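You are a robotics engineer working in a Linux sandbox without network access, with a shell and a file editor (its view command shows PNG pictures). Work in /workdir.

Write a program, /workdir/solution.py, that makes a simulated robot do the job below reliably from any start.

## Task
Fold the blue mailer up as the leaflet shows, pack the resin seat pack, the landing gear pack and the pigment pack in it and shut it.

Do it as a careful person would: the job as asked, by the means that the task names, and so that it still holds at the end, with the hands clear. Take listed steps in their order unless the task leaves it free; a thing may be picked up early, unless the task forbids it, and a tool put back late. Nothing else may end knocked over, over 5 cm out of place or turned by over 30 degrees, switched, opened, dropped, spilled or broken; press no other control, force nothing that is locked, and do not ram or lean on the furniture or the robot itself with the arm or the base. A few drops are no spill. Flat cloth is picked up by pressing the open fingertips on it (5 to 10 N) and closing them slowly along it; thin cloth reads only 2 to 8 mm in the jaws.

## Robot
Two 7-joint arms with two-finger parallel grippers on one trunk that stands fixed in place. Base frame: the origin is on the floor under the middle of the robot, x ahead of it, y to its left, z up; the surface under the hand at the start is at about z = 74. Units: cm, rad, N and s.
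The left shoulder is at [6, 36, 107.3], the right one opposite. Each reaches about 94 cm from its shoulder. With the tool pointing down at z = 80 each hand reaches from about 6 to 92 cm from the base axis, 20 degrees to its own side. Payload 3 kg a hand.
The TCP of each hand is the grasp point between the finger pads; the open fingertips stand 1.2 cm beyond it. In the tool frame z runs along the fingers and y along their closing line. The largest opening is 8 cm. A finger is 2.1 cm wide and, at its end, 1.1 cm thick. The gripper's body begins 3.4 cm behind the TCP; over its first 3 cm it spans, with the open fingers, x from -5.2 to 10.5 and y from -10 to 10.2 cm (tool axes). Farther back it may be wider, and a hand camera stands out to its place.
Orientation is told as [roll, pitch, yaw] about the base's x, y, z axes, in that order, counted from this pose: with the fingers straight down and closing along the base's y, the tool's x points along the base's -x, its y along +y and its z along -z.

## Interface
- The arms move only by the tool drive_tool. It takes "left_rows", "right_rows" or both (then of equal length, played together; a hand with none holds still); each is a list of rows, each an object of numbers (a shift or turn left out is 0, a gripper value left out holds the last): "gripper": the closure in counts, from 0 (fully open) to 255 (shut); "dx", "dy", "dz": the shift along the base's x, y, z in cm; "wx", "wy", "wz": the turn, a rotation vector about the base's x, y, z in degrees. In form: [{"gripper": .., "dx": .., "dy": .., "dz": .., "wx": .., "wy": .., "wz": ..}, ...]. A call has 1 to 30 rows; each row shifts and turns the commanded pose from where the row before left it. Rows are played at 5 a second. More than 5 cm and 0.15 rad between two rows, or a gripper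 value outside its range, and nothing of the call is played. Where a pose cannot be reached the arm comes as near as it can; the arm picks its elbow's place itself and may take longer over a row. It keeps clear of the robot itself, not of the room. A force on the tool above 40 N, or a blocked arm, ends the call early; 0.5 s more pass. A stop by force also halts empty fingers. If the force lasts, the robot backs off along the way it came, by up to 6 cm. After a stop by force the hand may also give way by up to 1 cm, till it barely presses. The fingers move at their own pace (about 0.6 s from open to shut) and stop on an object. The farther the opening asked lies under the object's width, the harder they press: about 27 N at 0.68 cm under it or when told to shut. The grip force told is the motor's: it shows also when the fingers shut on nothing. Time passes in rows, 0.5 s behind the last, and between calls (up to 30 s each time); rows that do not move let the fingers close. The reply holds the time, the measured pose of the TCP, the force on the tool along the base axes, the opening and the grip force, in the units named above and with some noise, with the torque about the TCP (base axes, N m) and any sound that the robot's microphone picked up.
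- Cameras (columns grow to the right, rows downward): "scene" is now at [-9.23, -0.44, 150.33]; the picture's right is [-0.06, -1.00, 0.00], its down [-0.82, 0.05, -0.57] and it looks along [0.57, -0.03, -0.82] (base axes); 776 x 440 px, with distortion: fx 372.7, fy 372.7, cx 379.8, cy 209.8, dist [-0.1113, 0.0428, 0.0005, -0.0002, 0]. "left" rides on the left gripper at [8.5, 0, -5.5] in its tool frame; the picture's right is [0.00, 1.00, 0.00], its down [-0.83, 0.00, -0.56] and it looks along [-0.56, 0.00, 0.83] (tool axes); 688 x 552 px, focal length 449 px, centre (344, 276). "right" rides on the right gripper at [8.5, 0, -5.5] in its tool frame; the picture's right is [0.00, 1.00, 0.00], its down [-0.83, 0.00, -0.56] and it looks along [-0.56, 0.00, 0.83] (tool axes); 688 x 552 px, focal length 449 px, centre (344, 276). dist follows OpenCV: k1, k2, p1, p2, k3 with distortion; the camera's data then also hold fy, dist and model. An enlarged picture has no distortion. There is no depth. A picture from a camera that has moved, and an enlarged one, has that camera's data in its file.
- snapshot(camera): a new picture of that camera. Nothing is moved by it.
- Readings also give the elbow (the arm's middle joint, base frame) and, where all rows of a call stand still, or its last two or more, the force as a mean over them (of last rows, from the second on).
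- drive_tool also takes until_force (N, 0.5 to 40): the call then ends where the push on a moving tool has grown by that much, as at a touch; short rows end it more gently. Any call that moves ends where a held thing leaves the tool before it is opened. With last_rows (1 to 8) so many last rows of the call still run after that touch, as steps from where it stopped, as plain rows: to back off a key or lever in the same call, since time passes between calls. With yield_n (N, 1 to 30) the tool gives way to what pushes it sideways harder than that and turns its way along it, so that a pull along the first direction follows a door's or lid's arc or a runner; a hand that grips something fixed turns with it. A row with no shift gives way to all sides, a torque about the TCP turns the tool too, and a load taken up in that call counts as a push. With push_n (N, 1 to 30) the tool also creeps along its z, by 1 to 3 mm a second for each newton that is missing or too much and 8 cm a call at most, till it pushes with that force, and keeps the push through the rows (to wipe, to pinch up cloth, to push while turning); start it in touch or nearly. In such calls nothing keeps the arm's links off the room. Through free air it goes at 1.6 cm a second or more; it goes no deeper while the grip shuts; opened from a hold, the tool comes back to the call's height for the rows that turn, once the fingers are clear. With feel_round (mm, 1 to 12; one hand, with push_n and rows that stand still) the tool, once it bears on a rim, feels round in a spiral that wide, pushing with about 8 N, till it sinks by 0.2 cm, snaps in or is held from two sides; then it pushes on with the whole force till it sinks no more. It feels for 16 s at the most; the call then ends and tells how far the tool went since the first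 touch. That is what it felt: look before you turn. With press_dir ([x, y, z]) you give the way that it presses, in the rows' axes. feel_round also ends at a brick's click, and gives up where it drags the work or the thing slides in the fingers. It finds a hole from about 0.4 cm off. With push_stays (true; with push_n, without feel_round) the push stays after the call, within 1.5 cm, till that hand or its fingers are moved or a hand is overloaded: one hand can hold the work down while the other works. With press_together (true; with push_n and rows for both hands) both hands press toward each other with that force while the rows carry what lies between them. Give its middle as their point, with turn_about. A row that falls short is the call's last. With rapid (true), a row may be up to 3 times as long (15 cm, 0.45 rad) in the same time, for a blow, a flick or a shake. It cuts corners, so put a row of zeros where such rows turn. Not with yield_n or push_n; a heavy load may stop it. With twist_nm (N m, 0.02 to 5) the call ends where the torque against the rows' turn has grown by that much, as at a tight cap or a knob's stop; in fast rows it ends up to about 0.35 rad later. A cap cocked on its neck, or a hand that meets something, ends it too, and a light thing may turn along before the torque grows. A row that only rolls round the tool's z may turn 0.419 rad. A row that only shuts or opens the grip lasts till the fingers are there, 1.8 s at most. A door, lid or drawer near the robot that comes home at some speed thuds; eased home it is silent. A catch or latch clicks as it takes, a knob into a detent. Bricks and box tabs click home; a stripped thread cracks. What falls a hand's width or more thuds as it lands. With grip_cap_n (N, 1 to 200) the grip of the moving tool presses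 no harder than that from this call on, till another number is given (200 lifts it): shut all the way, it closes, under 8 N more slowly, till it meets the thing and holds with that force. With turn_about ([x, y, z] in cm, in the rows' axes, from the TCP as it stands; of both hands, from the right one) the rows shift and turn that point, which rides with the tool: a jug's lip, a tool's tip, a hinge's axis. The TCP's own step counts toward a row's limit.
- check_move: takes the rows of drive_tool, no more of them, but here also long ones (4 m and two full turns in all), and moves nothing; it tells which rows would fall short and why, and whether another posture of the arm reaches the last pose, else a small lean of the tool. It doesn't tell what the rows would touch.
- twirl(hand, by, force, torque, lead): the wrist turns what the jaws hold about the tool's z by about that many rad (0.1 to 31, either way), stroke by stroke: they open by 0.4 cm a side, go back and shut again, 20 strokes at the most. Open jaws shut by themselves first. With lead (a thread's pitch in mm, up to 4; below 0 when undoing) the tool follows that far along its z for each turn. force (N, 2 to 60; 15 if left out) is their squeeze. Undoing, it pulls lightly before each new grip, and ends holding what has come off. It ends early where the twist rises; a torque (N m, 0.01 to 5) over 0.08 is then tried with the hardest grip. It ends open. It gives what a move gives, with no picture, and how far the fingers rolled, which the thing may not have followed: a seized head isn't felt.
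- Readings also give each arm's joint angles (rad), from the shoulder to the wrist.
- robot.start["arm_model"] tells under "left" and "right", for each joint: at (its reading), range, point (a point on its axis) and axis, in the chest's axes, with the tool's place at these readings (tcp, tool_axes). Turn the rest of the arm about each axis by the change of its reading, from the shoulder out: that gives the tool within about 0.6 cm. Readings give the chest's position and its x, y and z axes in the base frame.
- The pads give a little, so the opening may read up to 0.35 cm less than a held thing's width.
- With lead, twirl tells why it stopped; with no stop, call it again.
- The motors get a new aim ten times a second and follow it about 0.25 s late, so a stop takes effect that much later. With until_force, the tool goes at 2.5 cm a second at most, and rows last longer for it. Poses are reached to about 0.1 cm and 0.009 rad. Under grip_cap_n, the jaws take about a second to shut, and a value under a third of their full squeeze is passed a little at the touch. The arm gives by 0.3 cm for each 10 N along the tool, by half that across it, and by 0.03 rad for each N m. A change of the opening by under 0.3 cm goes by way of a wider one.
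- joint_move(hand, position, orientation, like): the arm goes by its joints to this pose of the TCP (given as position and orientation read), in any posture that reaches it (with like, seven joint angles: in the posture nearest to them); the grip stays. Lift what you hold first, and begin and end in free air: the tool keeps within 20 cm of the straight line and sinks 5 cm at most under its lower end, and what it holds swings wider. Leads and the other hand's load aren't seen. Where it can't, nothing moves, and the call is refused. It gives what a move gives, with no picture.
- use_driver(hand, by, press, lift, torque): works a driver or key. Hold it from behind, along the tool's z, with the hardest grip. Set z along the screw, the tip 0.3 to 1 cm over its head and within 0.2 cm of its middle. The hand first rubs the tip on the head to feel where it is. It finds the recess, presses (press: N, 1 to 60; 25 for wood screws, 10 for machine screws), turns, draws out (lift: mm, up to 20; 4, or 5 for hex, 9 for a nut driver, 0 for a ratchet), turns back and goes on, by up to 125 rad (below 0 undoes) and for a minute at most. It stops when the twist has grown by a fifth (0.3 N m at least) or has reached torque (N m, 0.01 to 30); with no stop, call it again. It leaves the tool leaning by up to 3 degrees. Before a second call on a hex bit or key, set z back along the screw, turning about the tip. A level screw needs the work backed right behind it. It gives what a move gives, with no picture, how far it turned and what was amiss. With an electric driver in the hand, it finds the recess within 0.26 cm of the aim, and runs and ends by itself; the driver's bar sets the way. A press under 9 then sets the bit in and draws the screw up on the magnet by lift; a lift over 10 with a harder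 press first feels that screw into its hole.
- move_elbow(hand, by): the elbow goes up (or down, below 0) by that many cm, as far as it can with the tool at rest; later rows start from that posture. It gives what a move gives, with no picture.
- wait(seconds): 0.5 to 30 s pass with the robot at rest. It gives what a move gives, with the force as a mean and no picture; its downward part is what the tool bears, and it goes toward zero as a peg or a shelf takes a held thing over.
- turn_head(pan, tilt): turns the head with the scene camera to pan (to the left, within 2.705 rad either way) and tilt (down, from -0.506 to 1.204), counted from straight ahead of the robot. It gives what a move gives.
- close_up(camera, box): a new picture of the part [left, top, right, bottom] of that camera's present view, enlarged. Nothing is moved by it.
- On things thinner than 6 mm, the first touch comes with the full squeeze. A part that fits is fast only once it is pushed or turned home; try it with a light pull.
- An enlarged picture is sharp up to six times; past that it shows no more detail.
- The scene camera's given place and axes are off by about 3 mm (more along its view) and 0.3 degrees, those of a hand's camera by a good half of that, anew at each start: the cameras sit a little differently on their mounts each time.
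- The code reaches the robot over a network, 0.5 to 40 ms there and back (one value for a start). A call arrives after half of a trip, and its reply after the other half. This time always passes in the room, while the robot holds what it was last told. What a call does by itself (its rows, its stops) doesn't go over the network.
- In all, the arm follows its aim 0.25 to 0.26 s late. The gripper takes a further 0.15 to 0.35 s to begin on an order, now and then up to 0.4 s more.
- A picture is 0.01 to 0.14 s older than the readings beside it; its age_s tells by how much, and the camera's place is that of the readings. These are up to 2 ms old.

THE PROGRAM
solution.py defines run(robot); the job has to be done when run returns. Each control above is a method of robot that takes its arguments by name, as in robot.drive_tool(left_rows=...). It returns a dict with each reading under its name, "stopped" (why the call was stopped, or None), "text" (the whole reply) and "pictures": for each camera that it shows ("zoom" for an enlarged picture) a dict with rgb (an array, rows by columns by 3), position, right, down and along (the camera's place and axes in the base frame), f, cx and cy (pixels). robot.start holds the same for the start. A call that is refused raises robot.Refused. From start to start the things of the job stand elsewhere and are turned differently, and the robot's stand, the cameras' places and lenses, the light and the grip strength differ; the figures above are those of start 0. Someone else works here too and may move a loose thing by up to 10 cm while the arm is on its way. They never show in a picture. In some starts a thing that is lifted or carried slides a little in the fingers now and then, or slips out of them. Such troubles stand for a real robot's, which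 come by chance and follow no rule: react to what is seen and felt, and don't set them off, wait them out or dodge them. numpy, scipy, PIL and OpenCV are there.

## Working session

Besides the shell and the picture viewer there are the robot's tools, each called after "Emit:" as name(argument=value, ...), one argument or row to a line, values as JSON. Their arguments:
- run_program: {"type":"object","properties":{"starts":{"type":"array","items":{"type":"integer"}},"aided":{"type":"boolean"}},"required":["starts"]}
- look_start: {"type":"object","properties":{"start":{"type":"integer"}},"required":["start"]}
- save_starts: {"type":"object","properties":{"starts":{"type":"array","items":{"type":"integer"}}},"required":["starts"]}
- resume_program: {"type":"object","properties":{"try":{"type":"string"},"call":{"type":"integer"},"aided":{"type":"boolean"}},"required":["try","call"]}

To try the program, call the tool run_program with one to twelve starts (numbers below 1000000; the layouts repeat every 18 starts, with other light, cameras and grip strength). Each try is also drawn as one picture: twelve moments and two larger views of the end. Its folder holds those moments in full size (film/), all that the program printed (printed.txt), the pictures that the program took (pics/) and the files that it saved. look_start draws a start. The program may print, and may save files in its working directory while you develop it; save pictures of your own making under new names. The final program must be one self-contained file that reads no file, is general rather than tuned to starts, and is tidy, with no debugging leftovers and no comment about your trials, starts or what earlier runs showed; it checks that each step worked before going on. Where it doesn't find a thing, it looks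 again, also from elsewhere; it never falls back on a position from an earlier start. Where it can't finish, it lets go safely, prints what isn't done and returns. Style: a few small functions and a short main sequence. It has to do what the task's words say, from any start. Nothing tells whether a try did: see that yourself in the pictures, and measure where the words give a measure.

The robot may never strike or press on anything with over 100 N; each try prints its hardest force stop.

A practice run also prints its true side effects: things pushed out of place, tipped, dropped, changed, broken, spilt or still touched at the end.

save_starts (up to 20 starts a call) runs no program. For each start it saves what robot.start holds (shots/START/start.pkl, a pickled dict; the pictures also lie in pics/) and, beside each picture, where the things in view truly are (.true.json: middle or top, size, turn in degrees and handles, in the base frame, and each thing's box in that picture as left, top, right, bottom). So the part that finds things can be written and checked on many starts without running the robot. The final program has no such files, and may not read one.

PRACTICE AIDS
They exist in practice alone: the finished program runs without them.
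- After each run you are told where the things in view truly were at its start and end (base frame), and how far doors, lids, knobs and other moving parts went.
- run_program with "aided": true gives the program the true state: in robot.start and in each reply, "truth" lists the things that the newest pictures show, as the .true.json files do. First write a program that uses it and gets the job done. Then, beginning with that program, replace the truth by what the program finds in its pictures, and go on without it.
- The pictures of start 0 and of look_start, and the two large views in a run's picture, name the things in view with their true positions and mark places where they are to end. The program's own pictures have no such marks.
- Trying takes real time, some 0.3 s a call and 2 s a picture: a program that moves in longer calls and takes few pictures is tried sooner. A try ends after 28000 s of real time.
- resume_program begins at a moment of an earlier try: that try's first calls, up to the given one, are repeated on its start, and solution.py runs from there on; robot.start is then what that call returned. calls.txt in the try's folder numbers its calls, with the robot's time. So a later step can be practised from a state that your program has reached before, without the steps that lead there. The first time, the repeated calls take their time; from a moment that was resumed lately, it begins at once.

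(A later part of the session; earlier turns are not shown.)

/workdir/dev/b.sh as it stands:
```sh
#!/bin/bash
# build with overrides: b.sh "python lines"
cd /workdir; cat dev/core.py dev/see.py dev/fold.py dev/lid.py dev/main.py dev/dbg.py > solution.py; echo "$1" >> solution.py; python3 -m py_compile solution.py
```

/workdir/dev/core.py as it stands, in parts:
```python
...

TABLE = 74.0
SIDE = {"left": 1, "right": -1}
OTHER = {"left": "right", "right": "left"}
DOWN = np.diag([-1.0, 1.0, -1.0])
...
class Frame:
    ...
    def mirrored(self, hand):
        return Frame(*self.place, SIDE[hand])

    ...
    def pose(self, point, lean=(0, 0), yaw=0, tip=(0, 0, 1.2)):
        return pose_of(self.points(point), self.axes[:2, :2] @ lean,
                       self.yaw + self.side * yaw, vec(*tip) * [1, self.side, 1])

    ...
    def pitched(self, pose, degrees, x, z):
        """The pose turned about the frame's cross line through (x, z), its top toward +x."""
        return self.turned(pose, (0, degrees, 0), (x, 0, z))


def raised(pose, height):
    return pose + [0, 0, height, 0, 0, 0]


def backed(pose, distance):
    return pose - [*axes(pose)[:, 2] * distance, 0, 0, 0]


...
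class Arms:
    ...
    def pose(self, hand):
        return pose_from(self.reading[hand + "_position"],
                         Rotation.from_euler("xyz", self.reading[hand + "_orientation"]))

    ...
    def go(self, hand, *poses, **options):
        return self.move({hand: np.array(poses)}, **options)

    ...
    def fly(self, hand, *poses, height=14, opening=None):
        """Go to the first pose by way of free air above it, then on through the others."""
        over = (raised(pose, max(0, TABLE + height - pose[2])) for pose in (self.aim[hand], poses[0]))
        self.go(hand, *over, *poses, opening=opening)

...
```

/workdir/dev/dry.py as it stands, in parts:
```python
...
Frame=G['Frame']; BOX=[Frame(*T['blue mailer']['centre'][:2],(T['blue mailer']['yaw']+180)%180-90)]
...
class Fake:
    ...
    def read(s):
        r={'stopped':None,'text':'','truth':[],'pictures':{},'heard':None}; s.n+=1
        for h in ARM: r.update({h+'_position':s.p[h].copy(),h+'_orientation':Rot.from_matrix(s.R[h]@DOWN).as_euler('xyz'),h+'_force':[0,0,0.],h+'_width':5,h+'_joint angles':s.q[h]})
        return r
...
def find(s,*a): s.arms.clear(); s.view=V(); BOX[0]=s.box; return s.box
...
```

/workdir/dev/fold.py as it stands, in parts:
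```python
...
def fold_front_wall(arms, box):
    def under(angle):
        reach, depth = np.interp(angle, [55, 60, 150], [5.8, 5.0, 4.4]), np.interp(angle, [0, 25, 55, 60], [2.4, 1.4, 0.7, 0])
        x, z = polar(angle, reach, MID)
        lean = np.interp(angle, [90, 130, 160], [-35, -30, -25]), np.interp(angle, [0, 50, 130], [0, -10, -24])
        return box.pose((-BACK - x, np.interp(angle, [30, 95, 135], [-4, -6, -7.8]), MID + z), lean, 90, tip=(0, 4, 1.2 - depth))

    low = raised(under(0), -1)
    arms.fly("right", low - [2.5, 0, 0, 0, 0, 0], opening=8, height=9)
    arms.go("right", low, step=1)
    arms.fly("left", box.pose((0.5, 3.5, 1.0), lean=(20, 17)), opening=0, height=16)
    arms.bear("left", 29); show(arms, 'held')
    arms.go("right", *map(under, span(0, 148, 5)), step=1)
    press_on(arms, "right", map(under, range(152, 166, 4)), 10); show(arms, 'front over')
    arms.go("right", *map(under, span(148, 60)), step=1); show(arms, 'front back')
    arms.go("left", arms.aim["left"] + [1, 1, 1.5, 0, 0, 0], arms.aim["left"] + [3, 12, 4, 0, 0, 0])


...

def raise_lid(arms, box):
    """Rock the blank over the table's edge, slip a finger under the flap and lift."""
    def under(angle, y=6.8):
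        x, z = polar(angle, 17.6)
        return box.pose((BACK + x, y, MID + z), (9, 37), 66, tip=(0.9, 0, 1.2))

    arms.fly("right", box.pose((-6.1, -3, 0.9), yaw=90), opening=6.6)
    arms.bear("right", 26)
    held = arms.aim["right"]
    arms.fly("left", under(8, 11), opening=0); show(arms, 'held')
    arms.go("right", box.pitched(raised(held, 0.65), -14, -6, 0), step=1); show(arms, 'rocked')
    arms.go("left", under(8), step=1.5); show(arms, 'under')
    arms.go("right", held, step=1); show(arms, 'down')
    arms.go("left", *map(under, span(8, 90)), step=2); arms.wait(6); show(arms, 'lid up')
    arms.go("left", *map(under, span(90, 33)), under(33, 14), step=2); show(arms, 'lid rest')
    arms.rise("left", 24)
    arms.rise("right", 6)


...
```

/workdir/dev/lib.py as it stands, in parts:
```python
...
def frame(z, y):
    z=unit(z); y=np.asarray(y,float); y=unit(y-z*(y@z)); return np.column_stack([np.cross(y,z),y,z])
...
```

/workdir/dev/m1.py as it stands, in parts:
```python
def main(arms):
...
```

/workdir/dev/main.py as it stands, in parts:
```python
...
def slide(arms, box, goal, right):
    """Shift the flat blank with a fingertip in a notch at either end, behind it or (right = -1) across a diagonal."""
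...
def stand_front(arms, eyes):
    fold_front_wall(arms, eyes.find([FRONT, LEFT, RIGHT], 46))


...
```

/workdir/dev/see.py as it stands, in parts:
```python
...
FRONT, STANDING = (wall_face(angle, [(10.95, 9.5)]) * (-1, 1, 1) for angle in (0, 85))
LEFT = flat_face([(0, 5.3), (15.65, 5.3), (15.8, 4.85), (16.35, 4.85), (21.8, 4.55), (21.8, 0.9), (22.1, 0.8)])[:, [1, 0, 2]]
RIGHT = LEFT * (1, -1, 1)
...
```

```bash
cd /workdir; cat dev/lid.py; echo -------; cat dev/main.py; echo -------; cat dev/dbg.py
```

```text
# ---------------------------------------------------------------- the lid

LID_HINGE = WALL + MID
TILT = 7        # of the open lid, back from upright


def fold_flap(arms, box):
    """Start the flap's crease between the fingers, then buckle it under the palm, leaving it springy."""
    def palm(ahead, up, lean=0):
        pose = box.pose((BACK - ahead, 4, LID_HINGE + LID + up), yaw=-90, tip=(0, 0, -3.74))
        return box.pitched(box.pitched(pose, -lean, BACK, LID_HINGE + LID), TILT, BACK, MID)

    arms.fly("left", palm(0, FLAP + 6), palm(0, FLAP + 0.3), opening=5, height=28); show(arms, 'over flap')
    arms.pinch("left", "the flap", 0.12, 0.5, grip_cap_n=200)
    arms.go("left", *(palm(0, FLAP, lean) for lean in span(0, 32)), step=1); show(arms, 'flap bent')
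    arms.grip("left", 8, touch=True); show(arms, 'opened')
    arms.go("left", palm(2.4, 4.0), palm(2.4, 0.7), palm(2.4, 0.7, 28), step=0.8); show(arms, 'palm leant')
    arms.wait(4)
    arms.go("left", palm(2.4, 0.7), palm(2.4, 10), step=2); show(arms, 'flap free')


def fold_wing(arms, box, hand):
    """Push the wing round with shut fingers, then pinch it against the lid."""
    def at(ahead, out, opening):
        pose = box.mirrored(hand).pose((BACK - ahead, WING + out, 10.8), (0, 72), 90, tip=(0, opening / 2, 1.2))
        return box.pitched(pose, TILT, BACK, MID)

    arms.fly(hand, at(-3.2, 6, 0), at(-3.2, 3.2, 0), opening=0, height=26); show(arms, 'behind wing')
    arms.go(hand, at(0.5, 3.4, 0), at(2.4, 2.2, 0), at(2.7, 0.3, 0), step=1); show(arms, 'wing 90')
    arms.go(hand, at(2.7, 0.3, 4.2), step=0.4, opening=(0, 4.2), touch=True)
    arms.go(hand, at(2.3, -2.6, 4.2), step=1); show(arms, 'wing 135')
    arms.go(hand, at(0.8, -3.1, 1), step=0.15, opening=(4.2, 1), touch=True)
    arms.pinch(hand, "the lid's wing", 0.45, 1.0, grip_cap_n=200)
    arms.grip(hand, 5, touch=True)
    arms.go(hand, at(3.4, -1, 5), at(3.4, 5, 5), step=1.5); show(arms, 'wing free')


def hold_wall(arms, box):
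    arms.fly("left", box.pose((-8, 14, 12), (-10, 0)), box.pose((-3.8, 9.45, 7.5), (-10, 0)),
             box.pose((-3.2, 9.45, 4), (-10, 0)), opening=3, height=12)
    arms.pinch("left", "the side wall", 0.6, 1.3, grip_cap_n=200)
    arms.bear("left", 12)


def tuck_lid(arms, box):
    """Take the corner of lid and flap between the fingertips, steer the flap in behind the front wall and press."""
    def corner(angle, opening=4.4):
        keys = [-7, 15, 40, 58, 66, 76, 82, 90]
        x, z = polar(90 + angle, LID - np.interp(angle, keys, [3.4, 3.6, 4.1, 4.6, 4.6, 4.2, 3.6, 3.6]), MID)
        point = BACK + np.interp(angle, [-7, 5], [0.7, 0]) + x, 0, LID_HINGE + z
        lean = np.interp(angle, keys, [31, 12, -3, -9, -14, -5, 4, 6])
        return box.pose(point, (lean, 0), -90, tip=(0, opening / 2, 1.2))

    arms.fly("left", raised(backed(corner(-TILT), 4), 2.2), opening=4.4, height=24); show(arms, 'over corner')
    arms.go("left", *map(corner, span(-TILT, 72, 4)), step=0.5); show(arms, 'lid 72')
    arms.go("left", corner(72, 6), step=0.3, opening=(4.4, 6), touch=True)
    arms.go("left", *(corner(angle, 6) for angle in span(72, 87, 4)), step=0.5); show(arms, 'lid 87')
    arms.bear("left", 10); show(arms, 'lid pressed')
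    arms.wait(10)
    arms.go("left", raised(arms.aim["left"], 3), step=0.5); show(arms, 'lifted')
-------


# ---------------------------------------------------------------- moving things

def slide(arms, box, goal, right):
    """Shift the flat blank with a fingertip in a notch at either end, behind it or (right = -1) across a diagonal."""
    def tips(frame, gap, height):
        return {hand: frame.mirrored(hand).pose((sign * (6.35 + gap), 15.6, height))
                for hand, sign in (("left", 1), ("right", right))}

    def play(*places, **options):
        arms.move({hand: [tips(*place)[hand] for place in places] for hand in SIDE}, **options)

    play((box, 0.3, 16), (box, 0.3, 0.7), opening=0)
    play((box, 0.3, -0.05), step=0.09, still=3); show(arms, 'tips down')
    if max(arms.force(hand)[2] for hand in SIDE) > 8:
        raise Failed("a fingertip came down on the card")
    turn = goal.yaw - box.yaw
    play(*((Frame(*box.place + share * (goal.place - box.place)), 0.3 * (right < 0), -0.05)
           for share in np.linspace(0, 1, 2 + int(abs(turn) / 6))[1:]), step=0.7); show(arms, 'slid')
    play((goal, 0.3, 1), (goal, 0.3, 16))


def carry(arms, eyes, place, faces, lid=84, hand="left", wall=90):
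    """Draw the mailer over the table by its front wall, which stands at the angle `wall`, till it is in place."""
    goal = Frame(max(place[0], eyes.edge + 8), *place[1:])
    for _ in range(3):
        box = eyes.find(faces, lid)
        if box.near(goal, (1, 1.5), 3):
            return box
        here, there = (wall_grip(frame, hand, wall) for frame in (box, goal))
        take_front(arms, hand, here)
        arms.go(hand, raised(here, 0.4), raised(there, 0.4), there, step=1.2)
        let_go(arms, hand); show(arms, 'carried')
        eyes.box = goal
    raise Failed("the mailer does not come to its place")


def pick(arms, eyes, pack):
    """Look at the pack from close by, and take it across its width."""
    place = eyes.find_pack(pack)
    for _ in range(4):
        arms.fly("right", place.pose((-1, 0, 9)), opening=pack.width + 2, height=12)
        place, before = eyes.through("right").pack(pack) or eyes.find_pack(pack), place; log('pack', place.place, before.place, vs_pack(pack, place))
        if np.linalg.norm(place.origin - before.origin) < 1.5:
            break
    arms.fly("right", place.pose((-1.1, 0, 3)), height=8)
    arms.go("right", place.pose((-1.1, 0, 0.9)), step=0.7)
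    arms.pinch("right", "the " + pack.name, pack.width - 0.6, pack.width + 0.4, grip_cap_n=25); show(arms, 'picked')


def stow(arms, box, pack):
    """Lay the held pack into its place, leaning the hand away from the nearer side wall."""
    def at(height):
        return box.pose((-0.7, pack.place, height), (0, -2.5 * pack.place))

    arms.fly("right", box.pose((-1.5, -24, 9.5)), at(9.5), height=9.5); show(arms, 'over box')
    if arms.width("right") < pack.width - 1:
        raise Failed("the %s slipped out" % pack.name)
    arms.go("right", at(2.1), step=0.8); show(arms, 'in box')
    arms.grip("right", pack.width + 0.6, still=2, touch=True)
    arms.go("right", at(9.5), step=1.5); show(arms, 'stowed')


# ---------------------------------------------------------------- the job's steps

def bring_to_edge(arms, eyes):
    goal = Frame(eyes.edge + 6, 21, 0)
    for _ in range(6):
        box = eyes.find(BLANK)
        if box.near(goal, (0.35, 2.5), 2):
            return
        lined_up = box.place[0] > goal.place[0] and box.near(goal, (8, 2), 8)
        eyes.box = Frame(goal.place[0], box.place[1], 0) if lined_up else Frame(*goal.place + (3.5, 0, 0))
        slide(arms, box, eyes.box, 1 if lined_up else -1)
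    raise Failed("the blank does not come to the table's edge")


def start_lid(arms, eyes):
    bring_to_edge(arms, eyes)
    raise_lid(arms, eyes.box)
    eyes.find([FRONT, LEFT, RIGHT], 46)
    if eyes.lid_angle() < 34:
        raise Failed("the lid stayed down")


def stand_front(arms, eyes):
    fold_front_wall(arms, eyes.find([FRONT, LEFT, RIGHT], 46))


def stand_back(arms, eyes):
    box = carry(arms, eyes, (51, 30, 14), [LEFT, RIGHT, STANDING], 46, "right", 84)
    hold_side(arms, box, "right")
    fold_back_wall(arms, box)
    fold_back_ear(arms, box, "left")
    arms.rise("right", 10)


def form_left(arms, eyes):
    box = eyes.find([LEFT, RIGHT, STANDING], 68)
    hold_front(arms, box, "right", 86)
    fold_front_ear(arms, box, "left")
    arms.go("left", box.pose((0, 26, 20)))
    stand_lid(arms, box, "left")
    raise_side(arms, box, "left")
    arms.go("right", box.pitched(arms.aim["right"], 4, -BACK, MID), step=1)
    roll_side(arms, box, "left")
    let_go(arms, "right")


def form_right(arms, eyes):
    box = carry(arms, eyes, (48, 31, 4), [*SHELL, RIGHT])
    hold_front(arms, box, "left", 90)
    fold_back_ear(arms, box, "right")
    fold_front_ear(arms, box, "right")
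    raise_side(arms, box, "right")
    roll_side(arms, box, "right")
    let_go(arms, "left"); show(arms, 'formed')


def put_in(arms, eyes, pack):
    box = carry(arms, eyes, (49, 19, 14), SHELL)
    place = eyes.view.pack(pack)
    if place and not inside(box, place) or not eyes.sees_packed(pack):
        pick(arms, eyes, pack)
        stow(arms, box, pack)
        if not eyes.sees_packed(pack):
            raise Failed("the %s is not in the mailer" % pack.name)


def turn_flap(arms, eyes):
    box = eyes.find(SHELL, 84)
    hold_front(arms, box, "right", 90, 5.7, 4.4, 41)
    fold_flap(arms, box)
    let_go(arms, "right")


def turn_left_wing(arms, eyes):
    box = carry(arms, eyes, (48, 30, -7), SHELL)
    hold_front(arms, box, "right", 90, 5.7, 4.4, 41)
    fold_wing(arms, box, "left")
    let_go(arms, "right")


def turn_right_wing(arms, eyes):
    box = eyes.find(SHELL, 84)
    hold_wall(arms, box)
    fold_wing(arms, box, "right")
    arms.go("right", box.pose((0, -26, 22), (0, -30), -30))
    let_go(arms, "left", 3)


def shut(arms, eyes):
    tuck_lid(arms, eyes.find(SHELL, 84))
    if not eyes.sees_shut():
        raise Failed("the lid did not stay shut")
    arms.clear()


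def recover(arms):
    """Set down a pack that is held, let go, and back out along the fingers."""
    if arms.width("right") > 3 and arms.reading["right_gripper_force"] > 5:
        arms.go("right", raised(arms.aim["right"], TABLE + 2 - arms.aim["right"][2]), touch=True, until_force=4)
    for hand in SIDE:
        arms.grip(hand, arms.width(hand) + 1.5, touch=True, grip_cap_n=200)
    for hand in SIDE:
        if arms.aim[hand][2] < TABLE + 22:
            arms.go(hand, backed(arms.aim[hand], 9), step=1.5, touch=True)


def attempt(arms, eyes, step, *things):
    for _ in range(3):
        try:
            step(arms, eyes, *things)
            return True
        except (Failed, arms.robot.Refused) as trouble:
            print("Trouble:", trouble); log('TROUBLE', trouble); show(arms, 'trouble'); halt()
            with suppress(Failed, arms.robot.Refused):
                recover(arms)
    return False


def run(robot):
    arms = Arms(robot)
    eyes = Eyes(arms)
    steps = [("find the mailer", lambda arms, eyes: eyes.begin()),
             ("raise the lid", start_lid),
             ("fold the front wall", stand_front),
             ("fold the back wall", stand_back),
             ("form the left side", form_left),
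             ("form the right side", form_right),
             *(("pack the " + pack.name, put_in, pack) for pack in PACKS),
             ("fold the flap", turn_flap),
             ("fold the left wing", turn_left_wing),
             ("fold the right wing", turn_right_wing),
             ("shut the lid", shut)]; steps = pick_steps(arms, eyes, steps)
    for done, (name, *step) in enumerate(steps):
        log('STEP', name, state(arms, eyes))
        if not attempt(arms, eyes, *step):
            print("Not done:", ", ".join(name for name, *_ in steps[done:]))
            with suppress(Failed, robot.Refused):
                arms.clear()
            return
    print("The mailer is folded, packed and shut.")
-------


LOG = open('log.txt', 'w')
np.set_printoptions(precision=2, suppress=True, linewidth=200)
TRUTH = {}; QUIET = [False]
NCALL = [0]
_call = Arms.call
def _counted(self, name, **k):
    NCALL[0] += 1
    r = _call(self, name, **k)
    for t in r.get('truth') or []: TRUTH[t['name']] = t
    if r.get('heard'): log('HEARD', r['heard'])
    return r
Arms.call = _counted
def log(*a): print(NCALL[0], *a, file=LOG, flush=True)
SHORT = {'front wall':'F','back wall':'B','lid':'lid','outer wall':'o','wall top':'t','inner wall':'i','front ear':'fe','back ear':'be','lid wing':'w','tuck flap':'flap'}
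def angles(names=None):
    out = []
    for k, t in TRUTH.items():
        if 'now' in t and (names is None or k in names) and abs(t['now']) > 1.5 and not -14 < t['now'] < -10:
            k = k.replace('blue mailer ', ''); s = ''
            for p in ('left ', 'right '):
                if k.startswith(p): s = p[0].upper(); k = k[len(p):]
            out.append('%s%s=%d' % (s, SHORT.get(k, k), round(t['now'])))
    return ' '.join(sorted(o for o in out if not (QUIET[0] and o[:2] in ('Lb','Lf','Li','Lo','Rb','Rf','Ri','Ro') and 84 < float(o.split('=')[1]) < 98)))
def show(arms, tag, cam='scene'):
    if not SHOW[0]: return log(tag, 'FL', arms.force('left').round(0), 'FR', arms.force('right').round(0), 'w %.2f %.2f' % (arms.width('left'), arms.width('right')), *tight(arms))
    r = arms.call('snapshot', camera=cam); m = TRUTH.get('blue mailer')
    seen = [t['name'] for t in r.get('truth') or []]
    if 'blue mailer back wall' not in seen:
        for c in ('right', 'left'):
            seen += [t['name'] for t in arms.call('snapshot', camera=c).get('truth') or []]
            if 'blue mailer back wall' in seen: break
    log(tag, '|', angles(seen), '|', *((m['centre'], m['yaw'], m['tilt']) if 'blue mailer' in seen else ()), 'FL', arms.force('left').round(0), 'FR', arms.force('right').round(0), 'w %.2f %.2f' % (arms.width('left'), arms.width('right')), *tight(arms))
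def tight(arms):
    lo, hi = np.array([-2.86, -1.73, -2.86, 0.1, -2.86, -0.58, -3.65]), np.array([2.86, 1.73, 2.86, 3.04, 2.86, 3.12, 2.08]); out = []
    for h in SIDE:
        q = np.array(arms.reading[h + '_joint angles']); lo, hi = np.array(RANGE[h]).T; m = np.minimum(q - lo, hi - q)
        if m.min() < .25: out.append('%s j%d %.2f' % (h[0].upper(), m.argmin() + 1, m.min()))
    if arms.reading['right_elbow'][1] < -42: out.append('Relbow %.0f' % arms.reading['right_elbow'][1])
    return out
RANGE = {'left': [[-2.86, 2.86], [-1.73, 1.73], [-2.86, 2.86], [0.1, 3.04], [-2.86, 2.86], [-0.58, 3.12], [-3.65, 2.08]], 'right': [[-2.86, 2.86], [-1.73, 1.73], [-2.86, 2.86], [0.1, 3.04], [-2.86, 2.86], [-0.58, 3.12], [-3.65, 2.08]]}
SHOW = [True]; HALT = [True]; FIRST, LAST, STATE = 0, 99, None
class Halt(BaseException): pass
def halt():
    if HALT[0]: raise Halt()
def vs_truth(box):
    m = TRUTH.get('blue mailer')
    if not m: return ''
    return 'err', vec(*box.place[:2] - m['centre'][:2], (box.yaw - m['yaw'] - 90 + 90) % 180 - 90)
def vs_pack(pack, place):
    m = TRUTH.get(pack.name)
    return m and ('err', vec(*place.place[:2] - m['centre'][:2], (place.yaw - m['yaw'] + 90) % 180 - 90))
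def state(arms, eyes):
    return repr([eyes.error.round(3).tolist(), eyes.box and eyes.box.place.round(2).tolist(), eyes.edge and round(float(eyes.edge), 2), eyes.window, arms.posture]) if SHOW[0] else ''
def pick_steps(arms, eyes, steps):
    if STATE:
        e, b, eyes.edge, eyes.window, arms.posture = STATE
        eyes.error, eyes.box = vec(*e), Frame(*b)
    return steps[FIRST:LAST]
_run = run
def run(robot):
    try: _run(robot)
    except Halt: pass
```

```bash
cd /workdir; python3 - <<'E'
import re
p='dev/fold.py'; s=open(p).read()
s=s.replace("np.interp(angle, [0, 25, 55, 60], [2.4, 1.4, 0.7, 0])","np.interp(angle, [0, 25, 55, 60], [2.1, 1.4, 0.7, 0])")
s=s.replace("lean = np.interp(angle, [90, 130, 160], [-35, -30, -25]), np.interp","lean = np.interp(angle, [0, 25, 90, 130, 160], [-29, -35, -35, -30, -25]), np.interp")
s=s.replace('''    low = raised(under(0), -1)
    arms.fly("right", low - [2.5, 0, 0, 0, 0, 0], opening=8, height=9)
    arms.go("right", low, step=1)
''','''    low = raised(under(0), -0.9)
    arms.fly("right", backed(low, 4), opening=8, height=9)
    arms.go("right", low, step=1)
''')
open(p,'w').write(s)
p='dev/main.py'; s=open(p).read()
s=s.replace('''def slide(arms, box, goal, right):
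    """Shift the flat blank with a fingertip in a notch at either end, behind it or (right = -1) across a diagonal."""
    def tips(frame, gap, height):
        return {hand: frame.mirrored(hand).pose((sign * (6.35 + gap), 15.6, height))
                for hand, sign in (("left", 1), ("right", right))}
''','''def slide(arms, box, goal, left, right):
    """Shift the blank with a fingertip behind (1) or before (-1) each of its side walls."""
    def tips(frame, gap, height):
        return {hand: frame.mirrored(hand).pose((sign * (6.35 + gap), 15.6, height))
                for hand, sign in (("left", left), ("right", right))}
''')
s=s.replace("0.3 * (right < 0), -0.05)","0.3 * (left != right), -0.05)")
s=s.replace("slide(arms, box, eyes.box, 1 if lined_up else -1)","slide(arms, box, eyes.box, 1, 1 if lined_up else -1)")
s=s.replace('''    fold_front_wall(arms, eyes.find([FRONT, LEFT, RIGHT], 46))
''','''    box = eyes.find([FRONT, LEFT, RIGHT], 46)
    clear_of_trunk = Frame(min(37, eyes.edge + 8.3), *box.place[1:])
    if box.place[0] < clear_of_trunk.place[0] - 0.5:
        slide(arms, box, clear_of_trunk, -1, -1)
        box = eyes.find([FRONT, LEFT, RIGHT], 46)
    fold_front_wall(arms, box)
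''')
open(p,'w').write(s)
E
dev/b.sh ""; cat /tmp/l.sh; nproc; sed -n 1,200p dev/dry.py | head -100
```

```text
#!/bin/bash
cd /workdir; for d in $(ls -d runs/*|tail -${1:-1}); do echo "== $d"; cat $d/log.txt | sed 's/Lt=8. //;s/Rt=8. //;s/, 74\.[12]\]/]/;s/\. /,/g;s/  */ /g;s/\.\]/]/g;s/-0\([],]\)/0\1/g;s/, /,/g;s/\[ /[/g;s/array//;s/\(STEP [a-z ]*\)\[.*/\1/;s/[LR][bf]e=\(89\|90\) //g;s/[LR]o=90 //g;s/F[LR] \[-\?[01],-\?[01],-\?[01]\] //g' | cut -c1-170; done
2
"""dry run of solution.py: hand-hand, arm-arm, table and joint clearances per source line. dry.py layout..."""
import sys,os,pickle,traceback,json; sys.path.insert(0,'/workdir/dev'); os.chdir('/tmp')
from chk import *
from scipy.spatial.transform import Rotation as Rot
EDGES=[28.5,44,44,30,48,46,39,28,49,39,41,46,33,39.3,39,48,47,42]
LEAF=[(73.3,18,74.4,-25),(90,2,88,-40),(90,15,91.5,-28),(70,18,60,-24),(95.6,25,92,-20),(89,10.5,88,-32),(86,9,86,-35),(80,12,68,-31),(93,33,93,-11),(87,16,84.5,-26),(90,16,86,-28),(88,11,89,-33),(78,8,76,-36),(84,13,83,-30),(73,11,71,-32),(92,22,87,-22),(85,8,90,-35),(86,18,82,-23)]
N=int(sys.argv[1]); EDGE=EDGES[N]; LF=LEAF[N]
SRC=open('/workdir/solution.py').read()
for a in sys.argv[2:]:
    a,b=a.split('=>'); assert a in SRC,a; SRC=SRC.replace(a,b)
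G={}; exec(compile(SRC,'solution.py','exec'),G)
S=pickle.load(open('/workdir/shots/%d/start.pkl'%N,'rb'))
T={t['name']:t for t in json.load(open('/workdir/shots/%d/pics/000_scene.true.json'%N))['things']}
Frame=G['Frame']; BOX=[Frame(*T['blue mailer']['centre'][:2],(T['blue mailer']['yaw']+180)%180-90)]
OUT={}
class Fake:
    class Refused(Exception): pass
    start=S
    def __init__(s):
        s.p={h:np.array(S[h+'_position'],float) for h in ARM}; s.R={h:Rot.from_euler('xyz',S[h+'_orientation']).as_matrix()@DOWN for h in ARM}; s.w={h:8. for h in ARM}; s.q={h:np.array(S[h+'_joint angles']) for h in ARM}; s.t=0; s.n=0
    def read(s):
        r={'stopped':None,'text':'','truth':[],'pictures':{},'heard':None}; s.n+=1
        for h in ARM: r.update({h+'_position':s.p[h].copy(),h+'_orientation':Rot.from_matrix(s.R[h]@DOWN).as_euler('xyz'),h+'_force':[0,0,0.],h+'_width':5,h+'_joint angles':s.q[h]})
        return r
    def drive_tool(s,left_rows=None,right_rows=None,**k):
        rows={'left':left_rows,'right':right_rows}; n=len(left_rows or right_rows); bad={}; s.t+=n*.2+.5
        transit=any(x.name in('fly','rise','park') for x in traceback.extract_stack())
        def note(k,v,lim,txt):
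            if v<lim and v<bad.get(k,(99,))[0]: bad[k]=(v,txt)
        for i in range(n):
            for h,rs in rows.items():
                if not rs: continue
                r=rs[i]; d=A(*[r.get(c,0) for c in('dx','dy','dz')]); w=A(*[r.get(c,0) for c in('wx','wy','wz')])
                assert np.linalg.norm(d)<=5 and np.linalg.norm(w)<=8.59,(d,w)
                s.p[h]=s.p[h]+d; s.R[h]=Rot.from_rotvec(w,degrees=True).as_matrix()@s.R[h]
                if 'gripper' in r: s.w[h]=8*(1-r['gripper']/255)
                s.q[h],e=ARM[h].ik(s.p[h],s.R[h],s.q[h],10,0.03); m=ARM[h].margin(s.q[h])
                note(h[0]+'j',m.min()-(e>.3)*e,.1,'j%d'%(m.argmin()+1))
                if not transit: note(h[0]+'sing',abs(s.q[h][5]),.22,''); note(h[0]+'str',s.q[h][3],.75,'')
                if h=='right': note('elbow',ARM[h].fk(s.q[h])[2][3][1]+48,3,'')
                z={n_:(pa.v@s.R[h][2]+s.p[h][2]-74).min() for n_,pa in parts(s.w[h]).items() if n_ not in('fp','fm') and (pa.v@s.R[h][0]+s.p[h][0]).max()>EDGE}
                if z: note(h[0]+'table',min(z.values()),.7,min(z,key=z.get))
                P0=np.vstack([pa.pts for pa in parts(s.w[h]).values()])@s.R[h].T+s.p[h]; P=P0[(P0[:,1]<LF[1]+1)&(P0[:,1]>LF[3]-1)&(P0[:,2]<106)]
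                if len(P): note(h[0]+'leaf',(np.interp(P[:,1],[LF[3],LF[1]],[LF[2],LF[0]])+(P[:,2]-74)*.15-P[:,0]).min(),2.5,'')
                if transit:
                    b=BOX[0]; d=clear((s.p[h]-b.origin)@b.axes,b.axes.T@s.R[h],s.w[h],CL[0],(('all','table'),('f','base'),('f','innerR'),('f','innerL')))
                    k=min(d,key=d.get); note(h[0]+'card',d[k],.5,'/'.join(k)+' row %d/%d'%(i,n))
            if i%2 and i<n-1: continue
            hs=[(s.p[h],s.R[h],s.w[h]) for h in ARM]
            if np.linalg.norm(hs[0][0]-hs[1][0])<38:
                d=hh(*hs); k=min(d,key=d.get); note('hh',d[k],1.2,'/'.join(k))
                b={h:balls(h,s.q[h]) for h in ARM}; bl,br=b['left'],b['right']
                note('arm',(np.linalg.norm(bl[:,None,:3]-br[None,:,:3],axis=2)-bl[:,3,None]-br[None,:,3]).min(),2.5,'aa')
                for h,o in(('left','right'),('right','left')):
                    P=np.vstack([pa.pts for k,pa in parts(s.w[o]).items() if k!='link6'])@s.R[o].T+s.p[o]
                    note('arm',(np.linalg.norm(b[h][:,None,:3]-P[None],axis=2)-b[h][:,3,None]).min(),2.5,h[0]+'arm')
        if bad:
            f=[x for x in traceback.extract_stack() if x.filename=='solution.py' and x.name not in('move','go','call','_counted','run','attempt','grip','fly','rise','play','clear')]
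            if any(x.name=='fold_front_wall' for x in f) and not os.environ.get('ALL'): bad={k:v for k,v in bad.items() if k not in('rtable','hh','arm','lcard')}
            bad={k:v for k,v in bad.items() if not(k.endswith('card') and v[0]>.2)}
            for k,v in bad.items():
                o=OUT.setdefault('/'.join(x.name for x in f[-2:]),{})
                if k not in o or v[0]<o[k][0]: o[k]=(v[0],v[1]+'@%d'%f[-1].lineno)
        return s.read()
    def joint_move(s,hand,position,orientation,like=None):
        s.p[hand]=np.array(position); s.R[hand]=Rot.from_euler('xyz',orientation).as_matrix()@DOWN; s.q[hand],_=ARM[hand].ik(s.p[hand],s.R[hand],like,40,.03); s.t+=2; return s.read()
    def wait(s,seconds): s.t+=seconds; return s.read()
    def __getattr__(s,n): return lambda **k: s.read()
def bear(s,h,n): s.go(h,G['raised'](s.aim[h],-.3)); s.clicks+=1
G['Arms'].bear=bear
G['Arms'].pinch=lambda s,h,t,a,b,**k: s.grip(h,(a+b)/2)
E=G['Eyes']; PACKED=set(); EY=[]
def begin(s):
    EY.append(s); s.edge=EDGE; s.box=BOX[0]; s.arms.clear()
    for p in s.calibration_poses(): s.arms.fly('left',p)
def find(s,*a): s.arms.clear(); s.view=V(); BOX[0]=s.box; return s.box
def pack_in(s,pack): return BOX[0] if pack.name in PACKED else Frame(*T[pack.name]['centre'][:2],(T[pack.name]['yaw']+90)%180-90)
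E.begin=begin; E.find=find; E.lid_angle=lambda s:46; E.look=lambda s:V()
class V:
    pack=pack_in
    def gaps(s,p): return [1,1,-1]
E.through=lambda s,h:V()
ANG={}; CL=[cloud(ANG)]
exec(open('/workdir/dev/states.py').read())
def show(arms,tag,*a):
    if tag=='stowed': PACKED.add(G['PACKS'][len(PACKED)].name)
    if tag=='slid': BOX[0]=EY[0].box
    if STATES.get(tag): ANG.update(STATES[tag].pop(0)); CL[0]=cloud(ANG)
G['show']=show; G['SHOW'][0]=False
_c=G['let_go']
def lg(arms,hand,*a):
    f=sys._getframe(1)
    if f.f_code.co_name=='carry': BOX[0]=f.f_locals['goal']
    _c(arms,hand,*a)
G['let_go']=lg
G['log']=lambda *a:None; G['print']=lambda *a:None if 'is folded' in a[0] else print(*a)
f=Fake(); G['run'](f); [print(N,k,' '.join('%s %.2f %s;'%(a,*b) for a,b in o.items())) for k,o in OUT.items()]; print(N,'calls',f.n,'time',round(f.t))
```

```bash
cd /workdir; python3 - <<'E'
p='dev/main.py'; s=open(p).read()
s=s.replace('''    clear_of_trunk = Frame(min(37, eyes.edge + 8.3), *box.place[1:])
    if box.place[0] < clear_of_trunk.place[0] - 0.5:
        slide(arms, box, clear_of_trunk, -1, -1)
''','''    clear_of_trunk = min(37, eyes.edge + 8.3)
    if box.place[0] < clear_of_trunk - 0.5:
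        eyes.box = Frame(clear_of_trunk, *box.place[1:])
        slide(arms, box, eyes.box, -1, -1)
''')
open(p,'w').write(s)
E
dev/b.sh ""; python3 dev/dry.py 7
```

```text
7 bring_to_edge/slide lsing 0.00 @729; rleaf 1.48 @725;
7 stand_front/slide lj -93.78 j1@725;
7 stand_front/park lj -1.48 j4@201;
7 stand_back/fold_back_ear lsing 0.21 @594;
7 form_left/fold_front_ear lj 0.05 j4@520; lsing 0.00 @521;
7 fold_front_ear/let_go lsing 0.05 @492;
7 form_left/roll_side arm -2.20 aa@638;
7 roll_side/let_go arm -1.79 aa@492;
7 form_left/let_go arm 1.94 aa@493;
7 form_right/fold_back_ear rsing 0.01 @596;
7 form_right/fold_front_ear rsing 0.05 @521;
7 put_in/pick rsing 0.22 @758; rleaf 1.12 @758;
7 put_in/stow rleaf 1.68 @767;
7 turn_flap/fold_flap lcard -0.18 body/flap row 16/17@663; lsing 0.06 @667; arm 0.34 aa@667;
7 hold_front/take_front rsing 0.10 @483;
7 turn_left_wing/hold_front rsing 0.10 @488;
7 turn_left_wing/let_go rsing 0.10 @492;
7 turn_right_wing/hold_wall lsing 0.03 @692;
7 turn_right_wing/let_go lsing 0.03 @492;
7 shut/tuck_lid lsing 0.02 @705;
7 calls 286 time 714
```

```bash
cd /workdir; python3 - <<'E'
p='dev/fold.py'; s=open(p).read()
s=s.replace("[2.1, 1.4, 0.7, 0])","[2.0, 1.4, 0.7, 0])")
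s=s.replace("np.interp(angle, [0, 25, 90, 130, 160], [-29, -35, -35, -30, -25])","np.interp(angle, [15, 55, 90, 130, 160], [-27, -35, -35, -30, -25])")
s=s.replace("low = raised(under(0), -0.9)","low = raised(under(0), -0.7)")
s=s.replace('''def raise_lid(arms, box):''','''def raise_lid(arms, box, edge):''')
s=s.replace("box.pitched(raised(held, 0.65), -14, -6, 0)","box.pitched(raised(held, 0.65), -14, edge - box.place[0], 0)")
open(p,'w').write(s)
p='dev/main.py'; s=open(p).read()
s=s.replace('''def slide(arms, box, goal, left, right):
    """Shift the blank with a fingertip behind (1) or before (-1) each of its side walls."""
''','''def slide(arms, box, goal, right):
    """Shift the flat blank with a fingertip behind its left wall and one behind (1) or before (-1) its right wall."""
''')
s=s.replace('(("left", left), ("right", right))}','(("left", 1), ("right", right))}')
s=s.replace("0.3 * (left != right), -0.05)","0.3 * (right < 0), -0.05)")
s=s.replace("slide(arms, box, eyes.box, 1, 1 if lined_up else -1)","slide(arms, box, eyes.box, 1 if lined_up else -1)")
a=s.index("def stand_front"); b=s.index("def stand_back")
s=s[:a]+'''def stand_front(arms, eyes):
    fold_front_wall(arms, eyes.find([FRONT, LEFT, RIGHT], 46))


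'''+s[b:]
s=s.replace("goal = Frame(eyes.edge + 6, 21, 0)","goal = Frame(max(eyes.edge + 6, CLEAR_OF_TRUNK), 21, 0)")
s=s.replace("raise_lid(arms, eyes.box)","raise_lid(arms, eyes.box, eyes.edge)")
open(p,'w').write(s)
p='dev/core.py'; s=open(p).read()
s=s.replace("TABLE = 74.0\n","TABLE = 74.0\nCLEAR_OF_TRUNK = 35.4       # the least x of the mailer at which a hand fits before it\n")
open(p,'w').write(s)
E
dev/b.sh ""; python3 dev/dry.py 7 | head -4
```

```text
7 bring_to_edge/slide lsing 0.01 @730; rleaf 1.48 @726;
7 stand_back/fold_back_ear lsing 0.21 @595;
7 form_left/fold_front_ear lj 0.05 j4@521; lsing 0.00 @522;
7 fold_front_ear/let_go lsing 0.05 @493;
```

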